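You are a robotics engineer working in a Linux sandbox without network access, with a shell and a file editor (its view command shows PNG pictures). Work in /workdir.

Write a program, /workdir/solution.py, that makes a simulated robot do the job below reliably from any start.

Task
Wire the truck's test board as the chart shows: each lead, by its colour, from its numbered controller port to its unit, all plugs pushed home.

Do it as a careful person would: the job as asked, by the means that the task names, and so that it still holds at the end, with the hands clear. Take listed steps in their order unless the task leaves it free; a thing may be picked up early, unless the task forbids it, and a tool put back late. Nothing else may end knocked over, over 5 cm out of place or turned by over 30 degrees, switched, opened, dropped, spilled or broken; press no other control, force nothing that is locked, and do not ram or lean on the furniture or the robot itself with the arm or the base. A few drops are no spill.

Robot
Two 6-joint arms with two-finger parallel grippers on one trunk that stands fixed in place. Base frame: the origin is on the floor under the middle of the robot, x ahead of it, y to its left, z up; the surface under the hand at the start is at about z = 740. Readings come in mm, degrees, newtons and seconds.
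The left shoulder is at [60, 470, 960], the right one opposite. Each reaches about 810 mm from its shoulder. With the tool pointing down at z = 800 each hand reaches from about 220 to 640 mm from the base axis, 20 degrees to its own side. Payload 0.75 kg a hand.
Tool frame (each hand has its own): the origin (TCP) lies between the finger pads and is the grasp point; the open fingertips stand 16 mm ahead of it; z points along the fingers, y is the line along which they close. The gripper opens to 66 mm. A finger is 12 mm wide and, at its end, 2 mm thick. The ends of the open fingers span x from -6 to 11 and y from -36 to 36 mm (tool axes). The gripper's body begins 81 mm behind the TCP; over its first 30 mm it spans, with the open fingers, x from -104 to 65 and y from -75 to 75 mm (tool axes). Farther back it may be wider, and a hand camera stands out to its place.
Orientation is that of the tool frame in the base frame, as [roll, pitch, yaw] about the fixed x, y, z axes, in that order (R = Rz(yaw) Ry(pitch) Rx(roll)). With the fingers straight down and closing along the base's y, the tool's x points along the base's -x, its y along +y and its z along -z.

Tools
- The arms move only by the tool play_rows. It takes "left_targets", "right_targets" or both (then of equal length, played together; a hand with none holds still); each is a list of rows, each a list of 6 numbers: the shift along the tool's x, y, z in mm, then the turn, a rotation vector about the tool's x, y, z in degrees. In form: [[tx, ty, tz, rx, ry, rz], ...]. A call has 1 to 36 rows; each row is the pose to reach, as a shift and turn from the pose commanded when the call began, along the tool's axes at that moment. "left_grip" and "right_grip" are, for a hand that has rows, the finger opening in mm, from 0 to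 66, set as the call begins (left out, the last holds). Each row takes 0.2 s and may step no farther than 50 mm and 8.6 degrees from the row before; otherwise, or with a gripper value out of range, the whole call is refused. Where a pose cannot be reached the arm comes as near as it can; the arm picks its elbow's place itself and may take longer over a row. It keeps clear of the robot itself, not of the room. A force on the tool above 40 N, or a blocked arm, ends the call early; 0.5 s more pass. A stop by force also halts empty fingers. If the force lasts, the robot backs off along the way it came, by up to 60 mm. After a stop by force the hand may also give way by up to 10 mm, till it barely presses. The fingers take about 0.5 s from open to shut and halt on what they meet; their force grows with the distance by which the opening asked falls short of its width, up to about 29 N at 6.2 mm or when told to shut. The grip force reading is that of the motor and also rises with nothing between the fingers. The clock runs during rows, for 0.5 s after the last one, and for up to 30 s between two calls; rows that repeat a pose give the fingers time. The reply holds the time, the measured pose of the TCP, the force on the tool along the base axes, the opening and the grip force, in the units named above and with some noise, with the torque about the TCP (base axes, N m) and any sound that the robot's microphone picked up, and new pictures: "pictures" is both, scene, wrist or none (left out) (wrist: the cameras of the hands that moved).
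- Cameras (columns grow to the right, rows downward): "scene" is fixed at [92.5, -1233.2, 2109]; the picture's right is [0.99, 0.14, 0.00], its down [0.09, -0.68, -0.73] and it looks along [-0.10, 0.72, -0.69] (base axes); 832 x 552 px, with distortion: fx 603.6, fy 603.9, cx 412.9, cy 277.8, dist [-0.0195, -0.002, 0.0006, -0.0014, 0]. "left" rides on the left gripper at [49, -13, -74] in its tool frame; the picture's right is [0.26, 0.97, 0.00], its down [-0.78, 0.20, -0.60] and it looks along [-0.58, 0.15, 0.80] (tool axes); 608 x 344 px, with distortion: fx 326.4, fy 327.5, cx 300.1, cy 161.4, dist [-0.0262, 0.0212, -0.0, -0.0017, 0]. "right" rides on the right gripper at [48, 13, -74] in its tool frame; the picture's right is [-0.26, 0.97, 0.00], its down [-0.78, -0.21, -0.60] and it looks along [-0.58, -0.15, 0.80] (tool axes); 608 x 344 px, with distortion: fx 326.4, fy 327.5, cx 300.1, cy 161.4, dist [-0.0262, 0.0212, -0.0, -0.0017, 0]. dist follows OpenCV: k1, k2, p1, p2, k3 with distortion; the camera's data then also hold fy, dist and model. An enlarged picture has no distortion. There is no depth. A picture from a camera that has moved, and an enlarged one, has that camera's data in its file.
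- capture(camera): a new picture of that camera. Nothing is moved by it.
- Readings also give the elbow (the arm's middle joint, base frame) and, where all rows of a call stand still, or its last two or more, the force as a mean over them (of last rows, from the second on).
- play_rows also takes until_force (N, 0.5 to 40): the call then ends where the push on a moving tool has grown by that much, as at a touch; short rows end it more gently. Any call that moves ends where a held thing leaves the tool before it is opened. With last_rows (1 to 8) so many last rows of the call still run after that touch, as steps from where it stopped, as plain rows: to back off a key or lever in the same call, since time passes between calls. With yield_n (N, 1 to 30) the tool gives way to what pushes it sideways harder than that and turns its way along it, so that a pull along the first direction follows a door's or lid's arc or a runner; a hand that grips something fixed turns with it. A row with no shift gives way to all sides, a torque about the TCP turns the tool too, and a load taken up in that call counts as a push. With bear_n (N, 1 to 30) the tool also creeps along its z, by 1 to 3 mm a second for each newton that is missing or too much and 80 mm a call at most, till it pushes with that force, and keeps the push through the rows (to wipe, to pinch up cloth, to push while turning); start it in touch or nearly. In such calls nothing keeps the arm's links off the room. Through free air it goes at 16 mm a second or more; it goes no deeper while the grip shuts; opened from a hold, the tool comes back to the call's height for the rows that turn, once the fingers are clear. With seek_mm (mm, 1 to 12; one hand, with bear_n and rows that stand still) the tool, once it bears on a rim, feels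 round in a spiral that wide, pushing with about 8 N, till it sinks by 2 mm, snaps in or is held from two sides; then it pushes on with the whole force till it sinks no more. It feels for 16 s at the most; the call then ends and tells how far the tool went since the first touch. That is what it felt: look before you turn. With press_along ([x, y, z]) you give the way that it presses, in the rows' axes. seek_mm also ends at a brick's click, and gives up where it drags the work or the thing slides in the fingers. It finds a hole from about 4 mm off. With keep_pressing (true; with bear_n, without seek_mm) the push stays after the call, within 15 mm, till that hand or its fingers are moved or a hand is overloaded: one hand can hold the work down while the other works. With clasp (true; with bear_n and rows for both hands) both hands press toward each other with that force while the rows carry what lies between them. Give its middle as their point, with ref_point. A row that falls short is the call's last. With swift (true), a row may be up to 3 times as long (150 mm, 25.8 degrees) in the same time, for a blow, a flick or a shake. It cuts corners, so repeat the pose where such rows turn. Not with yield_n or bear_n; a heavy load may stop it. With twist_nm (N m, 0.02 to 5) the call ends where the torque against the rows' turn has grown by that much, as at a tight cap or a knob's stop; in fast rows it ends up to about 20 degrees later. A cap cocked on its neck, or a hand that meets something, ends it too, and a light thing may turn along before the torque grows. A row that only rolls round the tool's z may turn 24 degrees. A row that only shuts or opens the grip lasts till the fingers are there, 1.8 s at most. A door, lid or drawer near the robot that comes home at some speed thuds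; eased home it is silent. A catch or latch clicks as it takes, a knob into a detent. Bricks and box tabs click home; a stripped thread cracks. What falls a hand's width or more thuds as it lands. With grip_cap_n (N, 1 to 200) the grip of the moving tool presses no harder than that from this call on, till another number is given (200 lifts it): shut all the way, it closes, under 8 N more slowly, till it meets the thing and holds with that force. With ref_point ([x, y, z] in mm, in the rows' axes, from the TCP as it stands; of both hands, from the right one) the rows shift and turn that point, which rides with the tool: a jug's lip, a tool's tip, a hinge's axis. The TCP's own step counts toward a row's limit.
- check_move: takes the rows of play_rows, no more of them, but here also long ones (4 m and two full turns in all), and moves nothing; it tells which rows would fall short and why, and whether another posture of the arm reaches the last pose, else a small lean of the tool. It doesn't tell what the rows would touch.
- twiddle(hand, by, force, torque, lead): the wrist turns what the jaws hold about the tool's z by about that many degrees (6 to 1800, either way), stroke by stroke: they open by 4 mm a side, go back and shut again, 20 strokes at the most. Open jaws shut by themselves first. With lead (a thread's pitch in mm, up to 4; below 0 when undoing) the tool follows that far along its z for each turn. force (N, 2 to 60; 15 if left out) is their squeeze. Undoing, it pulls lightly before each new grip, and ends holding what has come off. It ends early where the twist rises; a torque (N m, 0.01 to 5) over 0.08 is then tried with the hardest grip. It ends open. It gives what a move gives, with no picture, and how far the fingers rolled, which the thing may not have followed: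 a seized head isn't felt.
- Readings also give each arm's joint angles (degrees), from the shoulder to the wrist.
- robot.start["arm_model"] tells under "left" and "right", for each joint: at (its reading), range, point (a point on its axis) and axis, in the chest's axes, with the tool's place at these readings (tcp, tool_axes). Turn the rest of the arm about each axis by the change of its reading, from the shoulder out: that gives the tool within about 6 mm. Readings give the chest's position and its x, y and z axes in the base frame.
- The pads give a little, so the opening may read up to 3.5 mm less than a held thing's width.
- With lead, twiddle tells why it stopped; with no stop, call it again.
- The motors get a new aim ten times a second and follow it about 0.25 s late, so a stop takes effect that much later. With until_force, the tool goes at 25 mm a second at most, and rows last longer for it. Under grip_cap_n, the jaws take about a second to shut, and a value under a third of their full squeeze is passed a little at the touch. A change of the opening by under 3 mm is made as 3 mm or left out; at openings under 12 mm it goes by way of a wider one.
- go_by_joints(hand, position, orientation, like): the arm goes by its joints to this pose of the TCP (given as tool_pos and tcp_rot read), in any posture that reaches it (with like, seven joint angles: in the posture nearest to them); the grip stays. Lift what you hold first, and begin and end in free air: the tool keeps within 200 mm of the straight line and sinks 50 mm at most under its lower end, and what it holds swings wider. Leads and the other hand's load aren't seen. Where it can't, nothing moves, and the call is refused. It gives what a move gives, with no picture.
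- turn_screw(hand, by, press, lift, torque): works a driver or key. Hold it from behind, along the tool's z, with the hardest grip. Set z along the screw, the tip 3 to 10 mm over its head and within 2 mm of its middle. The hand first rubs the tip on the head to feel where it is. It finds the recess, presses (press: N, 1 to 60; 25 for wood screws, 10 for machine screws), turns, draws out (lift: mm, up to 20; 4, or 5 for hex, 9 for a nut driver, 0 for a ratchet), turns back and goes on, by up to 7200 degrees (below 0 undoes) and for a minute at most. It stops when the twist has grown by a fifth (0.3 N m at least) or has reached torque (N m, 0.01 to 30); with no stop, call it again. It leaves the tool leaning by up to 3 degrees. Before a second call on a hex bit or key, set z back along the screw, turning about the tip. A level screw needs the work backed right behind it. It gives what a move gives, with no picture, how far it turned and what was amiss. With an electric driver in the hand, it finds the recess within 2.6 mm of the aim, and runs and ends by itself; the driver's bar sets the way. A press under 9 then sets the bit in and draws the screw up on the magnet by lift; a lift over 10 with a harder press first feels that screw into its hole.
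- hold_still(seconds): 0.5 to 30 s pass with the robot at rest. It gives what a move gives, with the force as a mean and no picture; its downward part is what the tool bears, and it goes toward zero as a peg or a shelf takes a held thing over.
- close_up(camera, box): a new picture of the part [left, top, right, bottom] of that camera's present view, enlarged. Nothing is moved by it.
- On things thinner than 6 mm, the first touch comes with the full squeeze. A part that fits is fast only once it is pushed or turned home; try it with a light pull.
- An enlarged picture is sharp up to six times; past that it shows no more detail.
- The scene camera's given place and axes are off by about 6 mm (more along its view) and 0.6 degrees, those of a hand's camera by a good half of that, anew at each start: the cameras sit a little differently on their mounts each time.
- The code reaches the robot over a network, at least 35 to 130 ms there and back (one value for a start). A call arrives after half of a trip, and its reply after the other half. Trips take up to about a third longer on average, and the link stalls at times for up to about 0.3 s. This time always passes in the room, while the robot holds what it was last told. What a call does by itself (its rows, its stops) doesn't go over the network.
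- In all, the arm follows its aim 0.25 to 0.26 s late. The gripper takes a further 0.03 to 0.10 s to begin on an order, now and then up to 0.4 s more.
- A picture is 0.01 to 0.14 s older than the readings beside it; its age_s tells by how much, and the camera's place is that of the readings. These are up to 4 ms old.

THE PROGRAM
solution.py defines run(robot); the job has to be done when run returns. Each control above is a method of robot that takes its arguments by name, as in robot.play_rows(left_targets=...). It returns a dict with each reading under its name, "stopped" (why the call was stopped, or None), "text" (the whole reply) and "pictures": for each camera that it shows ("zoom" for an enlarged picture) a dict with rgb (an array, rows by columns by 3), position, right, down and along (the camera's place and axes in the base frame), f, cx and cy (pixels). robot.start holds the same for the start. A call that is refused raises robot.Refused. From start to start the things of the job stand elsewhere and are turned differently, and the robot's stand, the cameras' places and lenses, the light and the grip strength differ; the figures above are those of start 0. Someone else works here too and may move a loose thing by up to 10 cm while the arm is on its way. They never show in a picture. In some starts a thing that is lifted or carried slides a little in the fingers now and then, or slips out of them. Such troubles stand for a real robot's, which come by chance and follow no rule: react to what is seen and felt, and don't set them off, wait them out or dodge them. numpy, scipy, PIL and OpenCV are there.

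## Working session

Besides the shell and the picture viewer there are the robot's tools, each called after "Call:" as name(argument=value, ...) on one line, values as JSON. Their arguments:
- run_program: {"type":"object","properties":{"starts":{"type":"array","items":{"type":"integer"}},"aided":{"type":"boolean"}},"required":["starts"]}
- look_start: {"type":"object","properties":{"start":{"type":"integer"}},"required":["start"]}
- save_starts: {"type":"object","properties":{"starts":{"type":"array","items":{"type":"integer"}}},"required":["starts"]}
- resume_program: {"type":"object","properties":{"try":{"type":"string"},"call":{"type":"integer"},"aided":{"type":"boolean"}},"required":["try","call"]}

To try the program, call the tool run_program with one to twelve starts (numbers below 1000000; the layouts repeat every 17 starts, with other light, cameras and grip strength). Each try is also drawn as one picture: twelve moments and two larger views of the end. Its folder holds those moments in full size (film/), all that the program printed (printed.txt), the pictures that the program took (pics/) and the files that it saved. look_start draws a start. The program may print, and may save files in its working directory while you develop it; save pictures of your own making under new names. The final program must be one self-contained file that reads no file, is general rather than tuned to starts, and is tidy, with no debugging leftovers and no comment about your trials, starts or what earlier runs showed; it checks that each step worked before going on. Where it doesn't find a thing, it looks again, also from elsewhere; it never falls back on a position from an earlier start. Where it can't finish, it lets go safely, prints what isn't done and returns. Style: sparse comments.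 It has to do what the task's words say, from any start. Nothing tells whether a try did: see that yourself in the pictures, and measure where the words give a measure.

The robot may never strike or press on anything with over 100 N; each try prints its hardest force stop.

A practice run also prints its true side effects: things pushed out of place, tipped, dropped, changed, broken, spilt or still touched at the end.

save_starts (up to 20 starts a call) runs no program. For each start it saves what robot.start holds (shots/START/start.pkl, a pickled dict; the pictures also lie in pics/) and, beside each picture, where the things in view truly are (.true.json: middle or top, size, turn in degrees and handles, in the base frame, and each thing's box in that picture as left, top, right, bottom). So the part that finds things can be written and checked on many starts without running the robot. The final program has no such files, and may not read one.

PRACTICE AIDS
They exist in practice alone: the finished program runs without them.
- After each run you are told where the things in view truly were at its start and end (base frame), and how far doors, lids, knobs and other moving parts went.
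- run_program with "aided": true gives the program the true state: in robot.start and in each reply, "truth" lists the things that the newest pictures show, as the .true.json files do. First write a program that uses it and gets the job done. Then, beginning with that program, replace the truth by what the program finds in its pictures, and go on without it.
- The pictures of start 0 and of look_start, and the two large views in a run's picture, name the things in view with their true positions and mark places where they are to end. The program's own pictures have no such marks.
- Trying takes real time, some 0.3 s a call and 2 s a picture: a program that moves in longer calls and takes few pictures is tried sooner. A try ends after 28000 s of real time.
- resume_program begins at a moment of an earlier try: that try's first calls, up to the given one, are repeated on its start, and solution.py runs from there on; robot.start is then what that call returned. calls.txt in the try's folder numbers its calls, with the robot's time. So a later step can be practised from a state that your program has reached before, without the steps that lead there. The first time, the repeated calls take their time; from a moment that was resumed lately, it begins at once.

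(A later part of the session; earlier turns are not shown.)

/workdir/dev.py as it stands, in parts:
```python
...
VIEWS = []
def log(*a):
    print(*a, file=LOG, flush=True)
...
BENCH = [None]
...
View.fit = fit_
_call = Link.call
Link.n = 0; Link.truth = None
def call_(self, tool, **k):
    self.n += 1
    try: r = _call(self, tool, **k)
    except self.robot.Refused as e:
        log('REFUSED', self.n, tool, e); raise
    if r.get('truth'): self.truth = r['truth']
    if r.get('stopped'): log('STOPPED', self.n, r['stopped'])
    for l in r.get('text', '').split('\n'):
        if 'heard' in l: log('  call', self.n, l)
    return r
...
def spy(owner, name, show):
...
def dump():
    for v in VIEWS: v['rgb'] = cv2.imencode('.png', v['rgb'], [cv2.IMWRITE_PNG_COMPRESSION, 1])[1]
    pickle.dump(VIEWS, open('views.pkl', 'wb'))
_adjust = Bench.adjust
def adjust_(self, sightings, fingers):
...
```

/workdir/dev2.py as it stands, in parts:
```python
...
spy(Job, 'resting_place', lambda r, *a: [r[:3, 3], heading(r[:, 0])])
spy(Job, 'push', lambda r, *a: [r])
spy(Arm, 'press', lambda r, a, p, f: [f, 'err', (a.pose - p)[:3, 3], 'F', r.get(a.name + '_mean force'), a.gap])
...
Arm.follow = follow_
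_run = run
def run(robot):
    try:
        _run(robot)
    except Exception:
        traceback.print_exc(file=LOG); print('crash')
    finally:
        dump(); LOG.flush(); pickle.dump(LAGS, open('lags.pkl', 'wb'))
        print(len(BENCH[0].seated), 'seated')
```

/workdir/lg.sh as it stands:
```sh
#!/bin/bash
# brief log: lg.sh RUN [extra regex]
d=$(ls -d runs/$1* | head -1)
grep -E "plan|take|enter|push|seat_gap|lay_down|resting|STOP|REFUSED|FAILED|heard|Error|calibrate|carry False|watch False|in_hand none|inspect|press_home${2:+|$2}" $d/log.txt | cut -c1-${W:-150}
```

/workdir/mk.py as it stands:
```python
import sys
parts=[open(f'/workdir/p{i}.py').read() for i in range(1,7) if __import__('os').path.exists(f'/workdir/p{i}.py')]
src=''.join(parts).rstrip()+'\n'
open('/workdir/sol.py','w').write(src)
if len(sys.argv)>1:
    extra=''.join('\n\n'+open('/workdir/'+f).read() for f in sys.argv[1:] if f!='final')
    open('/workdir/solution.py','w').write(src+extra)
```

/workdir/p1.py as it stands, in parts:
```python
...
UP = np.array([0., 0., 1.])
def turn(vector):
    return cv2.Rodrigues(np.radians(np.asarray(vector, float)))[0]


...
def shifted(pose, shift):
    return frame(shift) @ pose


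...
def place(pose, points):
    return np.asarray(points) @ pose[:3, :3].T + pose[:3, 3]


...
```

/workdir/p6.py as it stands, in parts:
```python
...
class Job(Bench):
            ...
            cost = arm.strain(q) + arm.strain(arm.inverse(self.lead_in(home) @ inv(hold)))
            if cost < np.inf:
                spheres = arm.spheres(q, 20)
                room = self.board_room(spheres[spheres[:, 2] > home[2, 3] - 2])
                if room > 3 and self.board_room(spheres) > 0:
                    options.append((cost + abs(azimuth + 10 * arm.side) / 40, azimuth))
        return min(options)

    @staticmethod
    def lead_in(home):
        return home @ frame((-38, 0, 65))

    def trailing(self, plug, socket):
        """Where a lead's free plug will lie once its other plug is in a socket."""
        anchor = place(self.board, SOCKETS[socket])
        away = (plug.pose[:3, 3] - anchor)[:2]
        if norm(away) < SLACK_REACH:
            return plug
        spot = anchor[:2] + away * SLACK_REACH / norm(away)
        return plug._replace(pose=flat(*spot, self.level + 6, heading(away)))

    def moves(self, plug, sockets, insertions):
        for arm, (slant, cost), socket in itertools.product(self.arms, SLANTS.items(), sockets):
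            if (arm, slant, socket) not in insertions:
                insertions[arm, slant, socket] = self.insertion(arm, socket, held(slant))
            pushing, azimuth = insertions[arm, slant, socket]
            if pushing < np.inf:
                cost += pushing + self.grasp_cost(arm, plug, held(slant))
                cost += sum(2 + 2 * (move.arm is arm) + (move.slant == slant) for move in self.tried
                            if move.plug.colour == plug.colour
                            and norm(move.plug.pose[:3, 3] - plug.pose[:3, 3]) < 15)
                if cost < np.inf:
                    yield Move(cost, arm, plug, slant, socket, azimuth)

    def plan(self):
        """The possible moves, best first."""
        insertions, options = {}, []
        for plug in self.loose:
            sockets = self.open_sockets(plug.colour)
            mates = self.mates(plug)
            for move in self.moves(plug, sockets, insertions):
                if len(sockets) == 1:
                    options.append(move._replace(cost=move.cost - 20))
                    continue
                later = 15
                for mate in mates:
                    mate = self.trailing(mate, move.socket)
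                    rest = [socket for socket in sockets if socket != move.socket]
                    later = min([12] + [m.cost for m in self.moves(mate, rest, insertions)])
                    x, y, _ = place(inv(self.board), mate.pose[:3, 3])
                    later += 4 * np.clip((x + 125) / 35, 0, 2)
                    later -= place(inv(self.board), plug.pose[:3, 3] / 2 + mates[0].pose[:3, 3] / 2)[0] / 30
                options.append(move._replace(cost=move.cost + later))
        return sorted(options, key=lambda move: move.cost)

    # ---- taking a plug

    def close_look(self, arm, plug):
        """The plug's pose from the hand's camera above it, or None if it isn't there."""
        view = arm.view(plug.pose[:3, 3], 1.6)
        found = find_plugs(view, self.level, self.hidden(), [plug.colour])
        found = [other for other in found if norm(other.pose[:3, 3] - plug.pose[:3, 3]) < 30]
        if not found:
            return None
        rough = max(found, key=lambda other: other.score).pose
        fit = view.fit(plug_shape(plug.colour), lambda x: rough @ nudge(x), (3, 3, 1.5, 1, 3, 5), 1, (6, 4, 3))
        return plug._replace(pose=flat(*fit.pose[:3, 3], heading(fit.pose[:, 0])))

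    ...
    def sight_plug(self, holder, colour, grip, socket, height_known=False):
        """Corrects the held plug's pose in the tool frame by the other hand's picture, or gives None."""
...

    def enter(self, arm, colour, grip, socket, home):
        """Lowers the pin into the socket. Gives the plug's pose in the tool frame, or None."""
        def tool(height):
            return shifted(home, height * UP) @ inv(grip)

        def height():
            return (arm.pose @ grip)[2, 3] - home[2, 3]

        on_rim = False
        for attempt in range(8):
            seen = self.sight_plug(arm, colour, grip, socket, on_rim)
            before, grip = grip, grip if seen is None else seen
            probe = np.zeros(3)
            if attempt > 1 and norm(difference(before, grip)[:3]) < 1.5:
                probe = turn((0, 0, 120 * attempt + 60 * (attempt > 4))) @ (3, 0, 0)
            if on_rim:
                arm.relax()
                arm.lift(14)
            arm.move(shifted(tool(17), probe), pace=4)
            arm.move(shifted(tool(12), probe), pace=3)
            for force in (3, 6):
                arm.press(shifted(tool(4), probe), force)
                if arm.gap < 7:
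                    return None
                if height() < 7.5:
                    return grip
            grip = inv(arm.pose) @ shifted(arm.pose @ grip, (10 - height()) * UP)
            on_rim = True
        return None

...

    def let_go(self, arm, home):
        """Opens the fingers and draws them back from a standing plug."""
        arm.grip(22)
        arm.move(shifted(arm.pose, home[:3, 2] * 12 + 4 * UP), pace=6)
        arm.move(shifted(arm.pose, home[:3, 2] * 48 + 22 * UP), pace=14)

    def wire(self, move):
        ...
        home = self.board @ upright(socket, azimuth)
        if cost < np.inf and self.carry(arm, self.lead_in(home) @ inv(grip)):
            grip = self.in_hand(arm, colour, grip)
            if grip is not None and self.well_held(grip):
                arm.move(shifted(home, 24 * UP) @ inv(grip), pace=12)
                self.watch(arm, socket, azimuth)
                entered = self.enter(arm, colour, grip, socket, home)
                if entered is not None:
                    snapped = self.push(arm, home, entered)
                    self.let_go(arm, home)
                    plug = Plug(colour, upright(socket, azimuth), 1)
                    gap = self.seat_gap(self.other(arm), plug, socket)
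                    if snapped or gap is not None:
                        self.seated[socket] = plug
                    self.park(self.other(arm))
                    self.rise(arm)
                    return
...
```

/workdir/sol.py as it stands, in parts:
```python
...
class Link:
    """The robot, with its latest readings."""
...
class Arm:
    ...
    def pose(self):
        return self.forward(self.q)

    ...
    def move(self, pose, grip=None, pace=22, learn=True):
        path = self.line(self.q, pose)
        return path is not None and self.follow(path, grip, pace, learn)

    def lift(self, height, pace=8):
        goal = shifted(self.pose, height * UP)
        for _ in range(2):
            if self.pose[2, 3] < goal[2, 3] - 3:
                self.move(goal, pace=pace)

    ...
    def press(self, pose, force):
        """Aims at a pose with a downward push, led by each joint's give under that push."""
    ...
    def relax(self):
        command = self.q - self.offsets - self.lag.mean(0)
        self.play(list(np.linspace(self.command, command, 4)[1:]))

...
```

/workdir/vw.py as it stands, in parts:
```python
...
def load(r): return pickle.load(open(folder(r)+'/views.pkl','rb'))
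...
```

View /workdir/runs/017_start2/film.png

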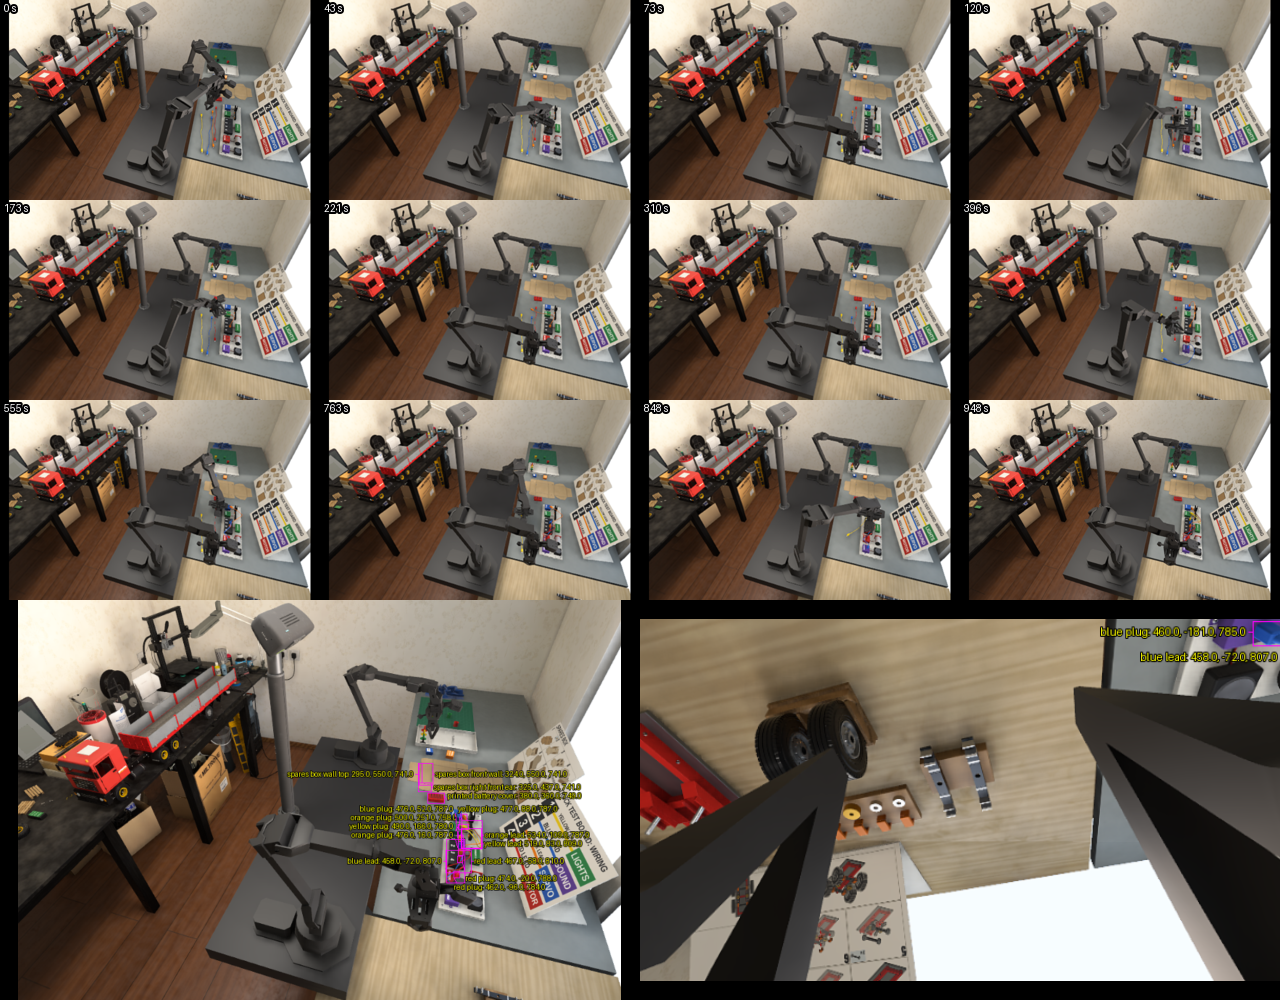

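```bash
cd /workdir; awk '/^\[(10[4-9]|11[0-9]|12[0-9]|36[0-9]|37[0-9]) /' runs/017_start2/log.txt | grep -v find_ | cut -c1-170; ./lg.sh 017_start5
```

```text
[104 v29] grip 0 10.9 32.6
[105 v29] move True l [353. 198. 768.] err [-3.4  3.3 -9.7]
[106 v29] move True l [353. 198. 768.] err [-0.5  0.6 -3.4]
[107 v30] in_hand [ 5.17  0.49 14.68] slant 23.2 gap 10.9 1.00/75 0.34/21 0.35/31
[107 v30] take True
[108 v30] move True l [353. 199. 833.] err [-0.2  0.4 -1.3]
[109 v30] carry True [  59.   30.  129. -103.   60.  158.]
[110 v31] in_hand [ 6.58  0.76 14.84] slant 23.1 gap 10.9 0.96/81 0.23/13 0.96/80
[111 v31] move True l [467. 243. 819.] err [ 0.5 -2.1  1.1]
[112 v31] watch True [ 49.  37.  58.  12.  69. -38.]
[113 v32] sight_plug d [-2.38  2.   -0.91] [ 0.44 -2.36 -1.19] tip [-1.78 -0.29 14.29] 0.77/75 0.88/46 true [470.0, 245.0, 811.0] tilt 2
[114 v32] move True l [469. 242. 813.] err [-0.4 -2.3 -0. ]
[115 v32] move True l [469. 242. 808.] err [-0.  -0.3  0.5]
[116 v32] press 3 err [-0.66  2.04  2.66] F [-3.68, 1.24, 12.31] 10.9
[116 v32] enter tip [-0.6  2.  -3.3]
[117 v32] press 7 err [0.27 0.34 4.57] F [-3.42, 0.88, 18.44] 10.9
[118 v32] press 10 err [0.33 0.34 4.66] F [-3.39, 1.27, 21.19] 10.9
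[119 v32] press 13 err [0.28 0.64 4.87] F [-1.68, 0.82, 24.07] 10.9
[120 v32] press 16 err [0.41 0.73 4.92] F [-2.59, 1.07, 27.6] 10.9
[121 v32] press 19 err [0.33 0.72 4.92] F [-2.05, 1.7, 29.85] 10.9
[122 v32] press 22 err [0.48 0.82 5.04] F [-1.06, 1.46, 32.71] 10.9
[123 v32] press 25 err [0.47 0.92 5.03] F [-0.68, 1.7, 35.42] 10.9
[124 v32] press 28 err [0.57 1.01 5.03] F [-0.22, 0.93, 38.59] 10.9
[125 v32] press 31 err [0.73 1.01 4.9 ] F [-0.79, 0.72, 39.35] 10.9
[126 v32] push False
[127 v32] grip 22 21.8 0.1
[128 v32] move True l [457. 242. 806.] err [ 0.1 -1.1  2.1]
[129 v32] move True l [410. 232. 830.] err [ 0.5 -0.4  1.8]
[360 v81] carry True [  56.   25.  130. -121.   45.  156.]
[361 v82] in_hand [ 7.03  0.45 15.77] slant 30.4 gap 10.9 0.99/82 0.29/20 0.99/81
[362 v82] move True l [465. 163. 821.] err [-0.1 -0.3  1.3]
[363 v82] watch True [59. 39. 52.  0. 79. -2.]
[364 v83] sight_plug d [-1.    1.07 -0.15] [ 0.33 -3.3   0.38] tip [-0.76  0.33 15.25] 0.83/92 0.87/52 true [467.0, 162.0, 812.0] tilt 3
[365 v83] move True l [465. 162. 814.] err [-0.5 -0.6  0.5]
[366 v83] move True l [465. 162. 809.] err [-0.6  0.1  0.1]
[367 v83] press 3 err [-0.97  1.07  3.03] F [-5.95, 5.03, 14.46] 10.9
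[367 v83] enter tip [-0.89  0.89 -2.93]
[368 v83] press 7 err [ 0.16 -0.1   4.93] F [-5.57, 4.75, 20.33] 10.9
[369 v83] press 10 err [0.16 0.   5.02] F [-4.48, 3.63, 21.87] 10.9
[370 v83] press 13 err [0.31 0.14 5.14] F [-2.28, 3.04, 23.3] 10.9
[371 v83] press 16 err [0.27 0.05 5.11] F [-2.32, 2.8, 26.21] 10.9
[372 v83] press 19 err [0.39 0.26 5.32] F [-3.36, 2.74, 30.42] 10.9
[373 v83] press 22 err [0.39 0.35 5.41] F [-2.28, 3.5, 33.94] 10.9
[374 v83] press 25 err [0.58 0.35 5.4 ] F [-2.86, 2.29, 35.67] 10.9
[375 v83] press 28 err [0.6  0.55 5.4 ] F [0.4, 1.58, 37.69] 10.9
[376 v83] press 31 err [0.48 0.68 5.09] F [0.85, 1.07, 38.63] 10.9
[377 v83] push False
[378 v83] grip 22 21.8 0.1
[379 v83] move True l [452. 165. 807.] err [-0.1 -0.3 -0.2]
[28 v11] calibrate True [-1.35  0.18 -0.19  2.28  0.7  -2.15] [ 0.78  0.48 -3.62  0.03 -0.07  0.24] [ 1.06  0.54 -0.55 -1.59 -1.4  -0.23] [-1.8  -0.11
[46 v17] plan 6.0 r blue(412,-287,745 -83 s0.86) 28 ->2 az12; 6.0 r blue(367,53,744 95 s0.84) 28 ->purple az0; 49
[57 v20] take True
[66 v22] enter tip [ 0.99 -2.04 -5.99]
  call 68 heard: snap
[69 v22] push True
[73 v23] seat_gap 0.3 0.75/211 0.91/96 0.90/97 0.91/97 true [541.0, -43.0, 787.0] tilt 2
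[90 v27] plan 9.3 l yellow(311,127,745 90 s0.90) 28 ->green az-12; 9.9 l yellow(311,127,745 90 s0.90) 22 ->green az-12; 37
[103 v30] take True
[112 v32] enter tip [ 0.41 -0.38 -3.1 ]
  call 117 heard: snap
[118 v32] push True
[122 v33] seat_gap -0.6 0.76/136 0.66/73 0.73/82 0.70/78 true [534.0, 69.0, 785.0] tilt 2
[137 v37] plan -19.8 r yellow(356,-146,745 -117 s0.80) 28 ->1 az12; -19.1 r yellow(356,-146,745 -117 s0.80) 22 ->1 az12; 16
[147 v40] take True
[156 v42] enter tip [ 0.56 -1.06 -5.46]
  call 161 heard: snap
[162 v42] push True
[166 v43] seat_gap 0.1 0.65/174 0.84/90 0.83/90 0.84/88 true [541.0, -7.0, 787.0] tilt 3
[183 v47] plan 17.6 r red(412,-158,745 -85 s0.86) 28 ->4 az12; 17.6 r red(412,-158,745 -85 s0.86) 28 ->red az12; 11
[193 v50] take True
[202 v52] enter tip [-0.69 -2.07 -5.84]
[212 v52] push False
[216 v53] seat_gap 2.3 0.74/216 0.81/88 0.83/91 0.83/91 true [538.0, -116.0, 789.0] tilt 2
[233 v57] plan 22.1 l orange(335,202,745 80 s0.69) 28 ->blue az-12; 22.7 l orange(335,202,745 80 s0.69) 34 ->blue az-12; 5
[246 v60] take True
[255 v62] enter tip [ 0.26  1.3  -3.87]
  call 263 heard: snap
[264 v62] push True
[268 v63] seat_gap 0.7 0.80/79 0.84/89 0.86/92 0.85/93 true [536.0, 154.0, 785.0] tilt 3
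[283 v67] plan 0
```

```bash
cd /workdir; W=120 ./lg.sh 017_start0
```

```text
[28 v11] calibrate True [-0.72  0.44 -0.53  3.21  1.17 -6.15] [ 1.38 -1.17  1.93  0.12 -0.08 -0.26] [-0.9   0.17  0.15  
[46 v17] plan 7.4 l red(440,218,745 83 s0.85) 28 ->4 az-24; 7.7 l red(440,218,745 83 s0.85) 22 ->4 az-24; 48
[59 v20] take True
[69 v22] enter tip [ 0.28  1.77 -4.94]
  call 74 heard: snap
[75 v22] push True
[79 v23] seat_gap 0.6 0.81/219 0.91/99 0.91/99 0.91/96 true [549.0, -52.0, 788.0] tilt 4
[94 v27] plan -18.9 r red(384,-176,744 179 s0.81) 22 ->red az12; -18.2 r red(384,-176,744 179 s0.81) 28 ->red az12; 43
[105 v30] take True
[114 v32] enter tip [-0.15 -2.13 -3.63]
[124 v32] push False
[128 v33] seat_gap 2.4 0.81/201 0.79/86 0.82/89 0.80/86 true [531.0, -128.0, 787.0] tilt 3
[145 v37] plan 7.9 r blue(402,98,745 75 s0.89) 34 ->purple az12; 7.9 r blue(332,-234,744 -112 s0.86) 28 ->2 az24; 41
[157 v40] take True
[166 v42] enter tip [-1.07  0.14 -3.58]
[176 v42] push False
[180 v43] seat_gap None 0.79/134 0.08/8 0.01/1 0.01/1 true [565.0, -190.0, 758.0] tilt 89
[223 v55] plan 10.7 l orange(345,-152,744 -89 s0.80) 34 ->blue az0; 10.7 l orange(372,190,744 85 s0.78) 28 ->3 az-12; 34
[236 v58] take True
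[246 v60] enter tip [-0.79 -0.34 -2.79]
[256 v60] push False
[260 v61] seat_gap None 0.87/83 0.00/0 0.00/0 0.00/0 true [502.0, 218.0, 818.0] tilt 39
  call 264 heard: thud
[301 v73] plan 11.1 l yellow(273,-165,744 -89 s0.90) 34 ->1 az-12; 11.1 l yellow(273,-165,744 -89 s0.90) 34 ->green az-1
[314 v76] take True
[324 v78] enter tip [ 0.61  0.34 -4.87]
  call 326 heard: snap
[327 v78] push True
[331 v79] seat_gap 0.4 0.65/170 0.94/101 0.94/100 0.93/99 true [559.0, 55.0, 787.0] tilt 1
[372 v91] plan -19.9 l yellow(322,176,744 165 s0.91) 28 ->green az-12; -19.2 l yellow(322,176,744 165 s0.91) 34 ->green 
[385 v94] take True
[394 v96] enter tip [ 0.28  1.69 -4.45]
[404 v96] push False
[408 v97] seat_gap 2.0 0.83/148 0.93/100 0.94/102 0.94/103 true [556.0, 132.0, 787.0] tilt 4
[449 v109] plan 15.2 r blue(309,-281,745 150 s0.86) 28 ->purple az12; 15.3 l orange(355,275,744 -155 s0.76) 28 ->blue az
[460 v112] take True
[469 v114] enter tip [-0.54  2.06 -3.35]
[479 v114] push False
[483 v115] seat_gap None 0.79/130 0.00/0 0.00/0 0.00/0 true [562.0, -190.0, 760.0] tilt 99
[526 v127] plan 15.3 r blue(411,-195,744 78 s0.89) 28 ->purple az12; 15.3 l orange(355,275,744 -154 s0.77) 28 ->blue az0
[537 v130] take True
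[546 v132] enter tip [-1.03 -1.37 -3.55]
[556 v132] push False
[560 v133] seat_gap None 0.85/144 0.12/13 0.10/11 0.12/13 true [564.0, -188.0, 760.0] tilt 99
[603 v145] plan 15.2 r blue(401,-230,745 95 s0.85) 28 ->purple az12; 15.3 l orange(355,275,744 -155 s0.77) 28 ->blue az0
[614 v148] take True
[623 v150] enter tip [-0.49 -0.26 -3.45]
[633 v150] push False
[637 v151] seat_gap None 0.84/143 0.12/12 0.17/19 0.05/5 true [563.0, -188.0, 760.0] tilt 98
  call 641 heard: thud
[680 v163] plan 15.2 r blue(394,-259,744 106 s0.86) 28 ->purple az12; 15.3 l orange(355,275,744 -155 s0.78) 28 ->blue az
[691 v165] take False
[731 v177] plan 15.3 l orange(355,275,744 -155 s0.77) 28 ->blue az0; 15.3 l orange(355,275,744 -155 s0.77) 28 ->3 az-12;
[744 v180] take True
[753 v182] enter tip [-0.    1.63 -4.53]
  call 760 heard: snap
[761 v182] push True
[765 v183] seat_gap 0.2 0.83/78 0.79/85 0.63/69 0.74/81 true [564.0, 216.0, 785.0] tilt 4
[806 v195] plan 19.6 r blue(387,-260,744 109 s0.86) 34 ->purple az12; 19.9 r blue(387,-260,744 109 s0.86) 22 ->purple az
[816 v198] take True
[825 v200] enter tip [-1.07  0.83 -3.46]
[835 v200] push False
[839 v201] seat_gap None 0.89/150 0.00/0 0.00/0 0.00/0 true [546.0, -169.0, 758.0] tilt 90
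[882 v213] plan 15.3 r blue(442,-249,745 -19 s0.91) 28 ->purple az12; 15.7 r blue(442,-249,745 -19 s0.91) 28 ->2 az24; 6
[894 v216] take True
[904 v218] enter tip [-0.92  0.69 -3.26]
[914 v218] push False
[918 v219] seat_gap None 0.79/131 0.09/10 0.09/10 0.10/11 true [519.0, -223.0, 784.0] tilt 64
[961 v231] plan 0
```

```bash
cd /workdir; awk '/^\[(11[0-9]|12[0-4]|16[2-9]|17[0-6]|39[0-9]|40[0-4]|75[0-9]|760) /' runs/017_start0/log.txt | grep -E "press|sight|in_hand|carry" | cut -c1-150; python vw.py 017_start0 3 600 32 33 42 43 60 61 96 97 114
```

```text
[111 v32] sight_plug d [-1.92 -2.25 -0.23] [ 0.02 -2.31  0.12] tip [-2.45 -1.93 11.78] 0.85/135 0.90/54 true [529.0, -127.0, 808.0] tilt 2
[114 v32] press 3 err [-0.57 -2.    2.3 ] F [1.19, -0.17, 7.14] 10.8
[115 v32] press 7 err [ 0.24 -0.76  0.47] F [3.49, 1.44, 10.4] 10.8
[116 v32] press 10 err [ 0.04 -0.65  0.28] F [6.61, 3.77, 11.6] 10.8
[117 v32] press 13 err [ 0.04 -0.55  0.08] F [7.24, 3.3, 13.47] 10.8
[118 v32] press 16 err [ 0.07 -0.51 -0.61] F [6.51, 3.2, 15.89] 10.8
[119 v32] press 19 err [ 0.28 -0.41 -1.11] F [8.84, 3.2, 18.26] 10.8
[120 v32] press 22 err [-0.81 -0.31 -1.92] F [10.56, 4.42, 20.62] 10.8
[121 v32] press 25 err [-1.   -0.29 -2.31] F [9.58, 4.44, 23.39] 10.8
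[122 v32] press 28 err [-1.11 -0.31 -2.62] F [7.94, 2.74, 27.67] 10.8
[123 v32] press 31 err [-1.2  -0.19 -2.91] F [9.82, 3.48, 29.66] 10.8
[163 v42] sight_plug d [ 1.13 -2.65 -1.02] [-0.35  3.17  2.93] tip [ 4.25 -2.16 14.55] 0.87/154 0.86/55 true [525.0, -211.0, 811.0] tilt 3
[166 v42] press 3 err [-0.89  0.1   2.47] F [-4.42, -2.18, 10.64] 10.8
[167 v42] press 7 err [0.56 0.32 4.03] F [-7.5, -3.82, 17.43] 10.8
[168 v42] press 10 err [0.55 0.6  4.03] F [-3.67, -2.03, 19.49] 10.8
[169 v42] press 13 err [0.67 0.56 3.86] F [-4.57, -3.15, 22.91] 10.8
[170 v42] press 16 err [0.55 0.71 3.84] F [0.64, -0.53, 23.28] 10.8
[171 v42] press 19 err [0.68 0.67 3.56] F [-4.26, -2.21, 26.84] 10.8
[172 v42] press 22 err [0.28 0.76 3.45] F [4.35, 1.16, 26.19] 10.8
[173 v42] press 25 err [-0.22  0.95  2.95] F [3.91, 1.77, 27.27] 10.8
[174 v42] press 28 err [-1.63  0.62  1.61] F [3.34, 1.75, 28.52] 10.8
[175 v42] press 31 err [-2.46  0.38  0.09] F [0.66, 1.4, 31.22] 10.8
[391 v96] sight_plug d [-1.16  1.6  -0.15] [-0.1  -0.01  0.38] tip [ 0.28  0.47 14.57] 0.87/117 0.90/44 true [556.0, 130.0, 810.0] tilt 2
[394 v96] press 3 err [0.56 1.86 1.57] F [-5.05, 3.31, 10.19] 10.8
[395 v96] press 7 err [-0.09 -0.3   2.14] F [-4.73, 2.25, 13.29] 10.8
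[396 v96] press 10 err [-0.29 -0.16  1.94] F [2.3, -1.21, 14.0] 10.8
[397 v96] press 13 err [-0.17 -0.07  1.46] F [0.45, -0.87, 17.25] 10.8
[398 v96] press 16 err [-0.27 -0.08  1.27] F [4.56, -3.27, 18.01] 10.8
[399 v96] press 19 err [-0.46 -0.19  0.97] F [3.61, -2.14, 20.93] 10.8
[400 v96] press 22 err [-0.86 -0.08  0.57] F [5.74, -3.63, 24.55] 10.8
[401 v96] press 25 err [-1.2   0.4  -0.76] F [3.56, -2.55, 25.64] 10.8
[402 v96] press 28 err [-1.27  0.37 -1.23] F [4.51, -3.92, 27.18] 10.8
[403 v96] press 31 err [-1.27  0.56 -1.73] F [4.71, -4.25, 30.35] 10.8
[750 v182] sight_plug d [-2.67  1.57 -0.36] [ 0.65 -5.64 -0.11] tip [-3.49  2.57 14.17] 0.68/69 0.90/38 true [563.0, 217.0, 809.0] tilt 6
[753 v182] press 3 err [0.15 1.59 1.46] F [-0.92, 0.16, 8.74] 10.8
[754 v182] press 7 err [-0.04 -0.09  1.63] F [-1.58, 0.52, 13.91] 10.8
[755 v182] press 10 err [-0.28 -0.08  1.09] F [4.13, -1.48, 13.32] 10.8
[756 v182] press 13 err [-0.35 -0.    0.52] F [0.18, 0.59, 18.37] 10.8
[757 v182] press 16 err [-0.45  0.11  0.22] F [4.11, -2.37, 18.41] 10.8
[758 v182] press 19 err [-1.01  0.38 -1.94] F [8.55, -4.44, 18.75] 10.8
[759 v182] press 22 err [-1.14  0.3  -2.16] F [9.21, -5.39, 21.28] 10.8
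[760 v182] press 25 err [-1.58  0.34 -3.13] F [12.69, -6.69, 21.83] 10.8
```

View /workdir/v/a.png

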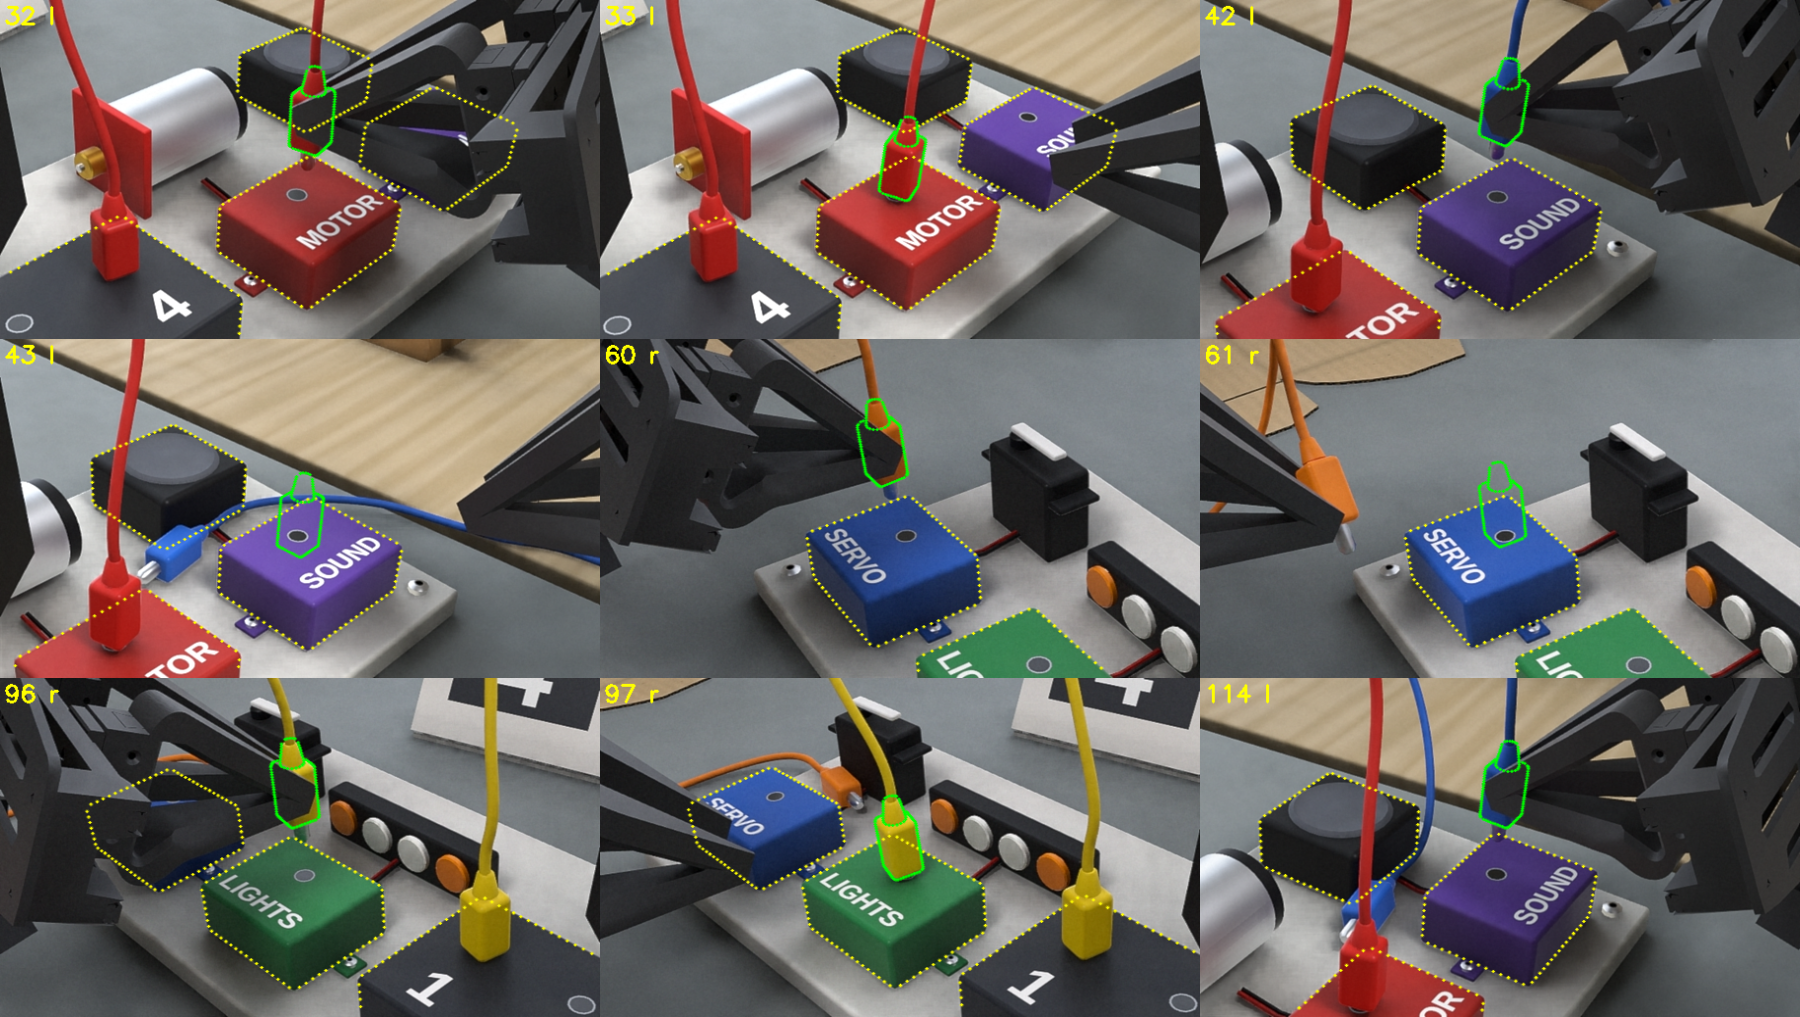

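```bash
cd /workdir; python - <<'E'
s=open('p6.py').read()
a=s.index("    def enter(self"); b=s.index("    def let_go(")
s=s[:a]+'''    @staticmethod
    def lower(arm, pose):
        """Comes straight down to a tool pose and feels 4 mm beyond it. Gives how far it sank."""
        for _ in range(3):
            arm.move(shifted(pose, 10 * UP), pace=5)
            arm.move(shifted(pose, 4 * UP), pace=3)
            if norm((arm.pose - pose)[:2, 3]) < 1:
                break
        arm.move(shifted(pose, -4 * UP), pace=3, learn=False)
        for _ in range(3):
            before = arm.pose
            arm.press(shifted(before, -UP), 4)
            if before[2, 3] - arm.pose[2, 3] < 1.5:
                break
        return pose[2, 3] - arm.pose[2, 3]

    def enter(self, arm, colour, grip, socket, home):
        """Lowers the pin into the socket. Gives the plug's pose in the tool frame, or None.

        The pin first touches down beside the socket: that gives its height, and with the
        height known the side view gives its place.
        """
        seen = self.sight_plug(arm, colour, grip, socket)
        grip = grip if seen is None else seen
        aside = -9 * self.board[:3, 0]
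        for attempt in range(7):
            sunk = self.lower(arm, shifted(home, aside + 10 * UP) @ inv(grip))
            if arm.gap < 7:
                return None
            if attempt > 0 and sunk > 1.8:
                return grip
            grip = inv(arm.pose) @ shifted(arm.pose @ grip, sunk * UP)
            seen = self.sight_plug(arm, colour, grip, socket, height_known=True)
            grip = grip if seen is None else seen
            aside = turn((0, 0, 90 * attempt)) @ (2.5, 0, 0) * (attempt > 1)
            arm.relax()
            arm.lift(10)
        return None

    def push(self, arm):
        """Pushes ever harder until the plug snaps in or the fingers have gone too far."""
        start = arm.pose
        snapped = False
        for force in range(7, 32, 3):
            reply = arm.press(shifted(start, (arm.pose[2, 3] - start[2, 3] - 1) * UP), force)
            snapped = any(sound in reply['text'] for sound in ('snap', 'click'))
            if snapped or reply['stopped'] or arm.pose[2, 3] < start[2, 3] - 9:
                break
        arm.relax()
        return snapped

'''+s[b:]
s=s.replace("self.push(arm, home, entered)","self.push(arm)")
open('p6.py','w').write(s)

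s=open('dev.py').read()
s=s.replace('''    self.n += 1
''','''    STATES[self.n] = snapshot()
    self.n += 1
''')
s=s.replace("_call = Link.call\n",'''STATES = {}
def plain(x):
    if isinstance(x, Arm): return ('ARM', x.name)
    if isinstance(x, tuple) and hasattr(x, '_fields'): return ('NT', type(x).__name__, [plain(y) for y in x])
    if isinstance(x, (list, tuple)): return type(x)(plain(y) for y in x)
    if isinstance(x, dict): return {k: plain(y) for k, y in x.items()}
    return x
def unplain(x, job):
    if isinstance(x, tuple) and x and isinstance(x[0], str) and x[0] == 'ARM': return job.arms[x[1] == 'right']
    if isinstance(x, tuple) and x and isinstance(x[0], str) and x[0] == 'NT': return globals()[x[1]](*[unplain(y, job) for y in x[2]])
    if isinstance(x, (list, tuple)): return type(x)(unplain(y, job) for y in x)
    if isinstance(x, dict): return {k: unplain(y, job) for k, y in x.items()}
    return x
def snapshot():
    b = BENCH[0]
    return (plain({k: v for k, v in b.__dict__.items() if k not in ('link', 'arms')}), [dict(offsets=a.offsets, mount=a.mount, lag=a.lag.copy(), command=a.command) for a in b.arms])
def restore(robot, folder, n):
    job = Job(robot)
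    top, arms = pickle.load(open('/workdir/runs/' + folder + '/states.pkl', 'rb'))[n]
    job.__dict__.update(unplain(top, job)); job.link.n = n
    for a, d in zip(job.arms, arms): a.__dict__.update(d)
    return job
_call = Link.call
''')
s=s.replace("    pickle.dump(VIEWS, open('views.pkl', 'wb'))\n","    pickle.dump(VIEWS, open('views.pkl', 'wb')); pickle.dump(STATES, open('states.pkl', 'wb'))\n")
open('dev.py','w').write(s)
s=open('dev2.py').read()
s=s.replace("spy(Job, 'push'","_lower = Job.lower\ndef lower_(arm, pose):\n    r = _lower(arm, pose); log(f'[{arm.link.n}] lower sunk {r:.1f} xy', (arm.pose - pose)[:2, 3]); return r\nJob.lower = staticmethod(lower_)\nspy(Job, 'push'",1)
s=s.replace("_run = run\n","_run = run\nT0 = time.time()\n")
s=s.replace("print(len(BENCH[0].seated), 'seated')","print(len(BENCH[0].seated), 'seated', f'{time.time() - T0:.0f}s cpu {time.process_time():.0f}s')")
open('dev2.py','w').write(s)
E
cat > dev3.py <<'E'
class Enough(Exception): pass
_push = Job.push
def push_(self, arm):
    r = _push(self, arm)
    if not r or len(self.seated) >= 3: raise Enough
    return r
Job.push = push_
E
python mk.py dev.py dev2.py dev3.py; python -c "import sol"; grep -n "def calibrate" -A3 p5.py | head -5; nproc; head -c 600 runs/017_start2/calls.txt
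```

```text
92:    def calibrate(self):
93-        """Finds the board, and from its pictures the joints' offsets and the cameras' mounts."""
94-        self.board, sightings, fingers = None, [], {}
95-
2
1 4.2 s play_rows
2 5.1 s go_by_joints
3 8.8 s play_rows
4 8.9 s capture
5 12.2 s play_rows
6 12.4 s capture
7 15.3 s play_rows
8 15.4 s capture
9 20.7 s play_rows
10 20.8 s capture
11 23.4 s play_rows
12 23.6 s capture
13 29.1 s play_rows
14 29.3 s capture
15 35.0 s play_rows
16 35.9 s go_by_joints
17 39.6 s play_rows
18 39.9 s capture
19 43.3 s play_rows
20 43.5 s capture
21 46.5 s play_rows
22 46.7 s capture
23 52.0 s play_rows
24 52.1 s capture
25 54.8 s play_rows
26 54.9 s capture
27 60.6 s play_rows
28 60.9 s capture
29 67.7 s play_rows
30 67.9 s capture
31 72.5 s play_rows
32 73.3 s go_
```

Call:
run_program(starts=[0,2,5], aided=true)

```text
start 0: the program ran to its end; ended at 588 s after 306 calls; force stops 0; side effects: tw orange lead a is still touched; picture: runs/018_start0/film.png
truly, at the start (base frame, mm): orange lead middle [363.0, 22.0, 743.0]; orange plug middle [376.0, 194.0, 746.0], turned -84.0 degrees; orange plug middle [351.0, -150.0, 746.0], turned -107.0 degrees; yellow lead middle [277.0, 9.0, 743.0]; yellow plug middle [273.0, 182.0, 746.0], turned -79.0 degrees; yellow plug middle [279.0, -163.0, 746.0], turned -108.0 degrees; red lead middle [428.0, 51.0, 743.0]; red plug middle [444.0, 224.0, 746.0], turned -70.0 degrees; red plug middle [411.0, -120.0, 746.0], turned -125.0 degrees; blue lead middle [378.0, -67.0, 743.0]; blue plug middle [408.0, 103.0, 746.0], turned -67.0 degrees; blue plug middle [338.0, -234.0, 746.0], turned -127.0 degrees; test board middle [572.0, -1.0, 768.0], turned -95.0 degrees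; printed battery cover middle [430.0, 360.0, 749.0], turned -85.0 degrees
truly, at the end (base frame, mm): orange lead middle [484.0, -105.0, 784.0]; orange plug middle [552.0, -17.0, 787.0], turned -21.0 degrees; orange plug middle [342.0, -167.0, 746.0], turned 99.0 degrees; yellow lead middle [277.0, 9.0, 743.0]; yellow plug middle [273.0, 182.0, 746.0], turned -79.0 degrees; yellow plug middle [279.0, -163.0, 746.0], turned -108.0 degrees; red lead middle [553.0, -104.0, 874.0]; red plug middle [549.0, -53.0, 787.0], turned -31.0 degrees; red plug middle [532.0, -128.0, 784.0], turned -172.0 degrees; blue lead middle [523.0, 109.0, 792.0]; blue plug middle [396.0, 145.0, 746.0], turned -47.0 degrees; blue plug middle [556.0, 19.0, 787.0], turned -159.0 degrees; test board middle [572.0, -1.0, 768.0], turned -95.0 degrees; wiring chart middle [832.0, 9.0, 873.0], turned -84.0 degrees; printed battery cover middle [430.0, 360.0, 749.0], turned -85.0 degrees; leaf spring middle [630.0, -474.0, 767.0], turned -90.0 degrees
truly, parts that move: spares box right front ear turns from 90 (shut) to 0 (open) degrees: -0 at the start, -0 to -0 on the way, -0 at the end; spares box right side turns from 90 (shut) to 0 (open) degrees: -0 at the start, -0 to -0 on the way, -0 at the end; spares box right back ear turns from 90 (shut) to 0 (open) degrees: 0 at the start, 0 to 0 on the way, 0 at the end; spares box right lid wing turns from 90 (shut) to 0 (open) degrees: 0 at the start, 0 to 0 on the way, 0 at the end; spares box back wall turns from 90 (shut) to 0 (open) degrees: -0 at the start, -0 to -0 on the way, -0 at the end; spares box inner wall turns from 90 (shut) to 0 (open) degrees: -0 at the start, -0 to -0 on the way, -0 at the end; spares box front wall turns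 from 90 (shut) to 0 (open) degrees: -0 at the start, -0 to -0 on the way, -0 at the end; spares box left front ear turns from 90 (shut) to 0 (open) degrees: -0 at the start, -0 to -0 on the way, -0 at the end
crash
3 seated 667s cpu 30s

start 2: the program ran to its end; ended at 305 s after 146 calls; force stops 0; side effects: tw orange lead a is still touched; picture: runs/018_start2/film.png
truly, at the start (base frame, mm): orange lead middle [356.0, 6.0, 743.0]; orange plug middle [344.0, 178.0, 746.0], turned -77.0 degrees; orange plug middle [370.0, -166.0, 746.0], turned -106.0 degrees; yellow lead middle [277.0, -58.0, 743.0]; yellow plug middle [255.0, 113.0, 746.0], turned -73.0 degrees; yellow plug middle [297.0, -230.0, 746.0], turned -102.0 degrees; red lead middle [374.0, 64.0, 743.0]; red plug middle [370.0, 237.0, 746.0], turned -35.0 degrees; red plug middle [378.0, -109.0, 746.0], turned -131.0 degrees; blue lead middle [339.0, -66.0, 743.0]; blue plug middle [341.0, 107.0, 746.0], turned -71.0 degrees; blue plug middle [334.0, -239.0, 746.0], turned -109.0 degrees; test board middle [494.0, 34.0, 768.0], turned -91.0 degrees; printed battery cover middle [380.0, 360.0, 749.0], turned -85.0 degrees; spares box right front ear middle [325.0, 437.0, 741.0], turned to -0.0 degrees (shut 90.0, open 0.0); spares box right side middle [414.0, 437.0, 741.0], turned to -0.0 degrees (shut 90.0, open 0.0)
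truly, at the end (base frame, mm): orange lead middle [483.0, 138.0, 852.0]; orange plug middle [471.0, 251.0, 788.0], turned 9.0 degrees; orange plug middle [476.0, 16.0, 787.0], turned -165.0 degrees; yellow lead middle [277.0, -58.0, 743.0]; yellow plug middle [255.0, 113.0, 746.0], turned -73.0 degrees; yellow plug middle [297.0, -230.0, 746.0], turned -102.0 degrees; red lead middle [374.0, 64.0, 743.0]; red plug middle [370.0, 237.0, 746.0], turned 32.0 degrees; red plug middle [378.0, -109.0, 746.0], turned 167.0 degrees; blue lead middle [339.0, -66.0, 743.0]; blue plug middle [341.0, 107.0, 746.0], turned -83.0 degrees; blue plug middle [334.0, -239.0, 746.0], turned -109.0 degrees; printed battery cover middle [380.0, 360.0, 749.0], turned -85.0 degrees; spares box right back ear middle [502.0, 437.0, 741.0], turned to 0.0 degrees (shut 90.0, open 0.0); spares box right side middle [414.0, 437.0, 741.0], turned to -0.0 degrees (shut 90.0, open 0.0); test board middle [494.0, 34.0, 768.0], turned -91.0 degrees
truly, parts that move: spares box right front ear turns from 90 (shut) to 0 (open) degrees: -0 at the start, -0 to -0 on the way, -0 at the end; spares box right side turns from 90 (shut) to 0 (open) degrees: -0 at the start, -0 to -0 on the way, -0 at the end; spares box right back ear turns from 90 (shut) to 0 (open) degrees: 0 at the start, 0 to 0 on the way, 0 at the end; spares box front wall turns from 90 (shut) to 0 (open) degrees: -0 at the start, -0 to -0 on the way, -0 at the end
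crash
1 seated 298s cpu 21s

start 5: the program ran to its end; ended at 598 s after 311 calls; force stops 0; side effects: tw yellow lead a is still touched; tw yellow lead is still touched; picture: runs/018_start5/film.png
truly, at the start (base frame, mm): orange lead middle [325.0, 30.0, 743.0]; orange plug middle [336.0, 203.0, 746.0], turned -80.0 degrees; orange plug middle [311.0, -142.0, 746.0], turned -95.0 degrees; yellow lead middle [314.0, -46.0, 743.0]; yellow plug middle [311.0, 127.0, 746.0], turned -73.0 degrees; yellow plug middle [314.0, -218.0, 746.0], turned -103.0 degrees; red lead middle [397.0, 10.0, 743.0]; red plug middle [383.0, 182.0, 746.0], turned -61.0 degrees; red plug middle [409.0, -162.0, 746.0], turned -114.0 degrees; blue lead middle [387.0, -119.0, 743.0]; blue plug middle [366.0, 52.0, 746.0], turned -63.0 degrees; blue plug middle [407.0, -291.0, 746.0], turned -101.0 degrees; test board middle [558.0, -62.0, 768.0], turned -92.0 degrees; printed battery cover middle [430.0, 310.0, 749.0], turned -85.0 degrees
truly, at the end (base frame, mm): orange lead middle [448.0, 67.0, 759.0]; orange plug middle [360.0, 173.0, 747.0], turned -106.0 degrees; orange plug middle [402.0, -72.0, 746.0], turned -49.0 degrees; yellow lead middle [520.0, 62.0, 792.0]; yellow plug middle [530.0, 69.0, 788.0], turned 111.0 degrees; yellow plug middle [540.0, -7.0, 787.0], turned 101.0 degrees; red lead middle [402.0, 11.0, 743.0]; red plug middle [383.0, 183.0, 746.0], turned -109.0 degrees; red plug middle [410.0, -161.0, 746.0], turned 44.0 degrees; blue lead middle [509.0, 61.0, 786.0]; blue plug middle [379.0, 119.0, 747.0], turned -3.0 degrees; test board middle [557.0, -62.0, 768.0], turned -92.0 degrees; printed battery cover middle [430.0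, 310.0, 749.0], turned -85.0 degrees; wiring chart middle [785.0, -51.0, 873.0], turned -95.0 degrees; spares box right front ear middle [375.0, 387.0, 741.0], turned to -0.0 degrees (shut 90.0, open 0.0); spares box right side middle [464.0, 387.0, 741.0], turned to -0.0 degrees (shut 90.0, open 0.0)
truly, parts that move: spares box right front ear turns from 90 (shut) to 0 (open) degrees: -0 at the start, -0 to -0 on the way, -0 at the end; spares box right side turns from 90 (shut) to 0 (open) degrees: -0 at the start, -0 to -0 on the way, -0 at the end; spares box right back ear turns from 90 (shut) to 0 (open) degrees: 0 at the start, 0 to 0 on the way, 0 at the end; spares box right lid wing turns from 90 (shut) to 0 (open) degrees: 0 at the start, 0 to 0 on the way, 0 at the end; spares box inner wall turns from 90 (shut) to 0 (open) degrees: -0 at the start, -0 to -0 on the way, -0 at the end; spares box wall top turns from 90 (shut) to 0 (open) degrees: -0 at the start, -0 to -0 on the way, -0 at the end; spares box front wall turns from 90 (shut) to 0 (open) degrees: -0 at the start, -0 to -0 on the way, -0 at the end
crash
2 seated 877s cpu 32s
```

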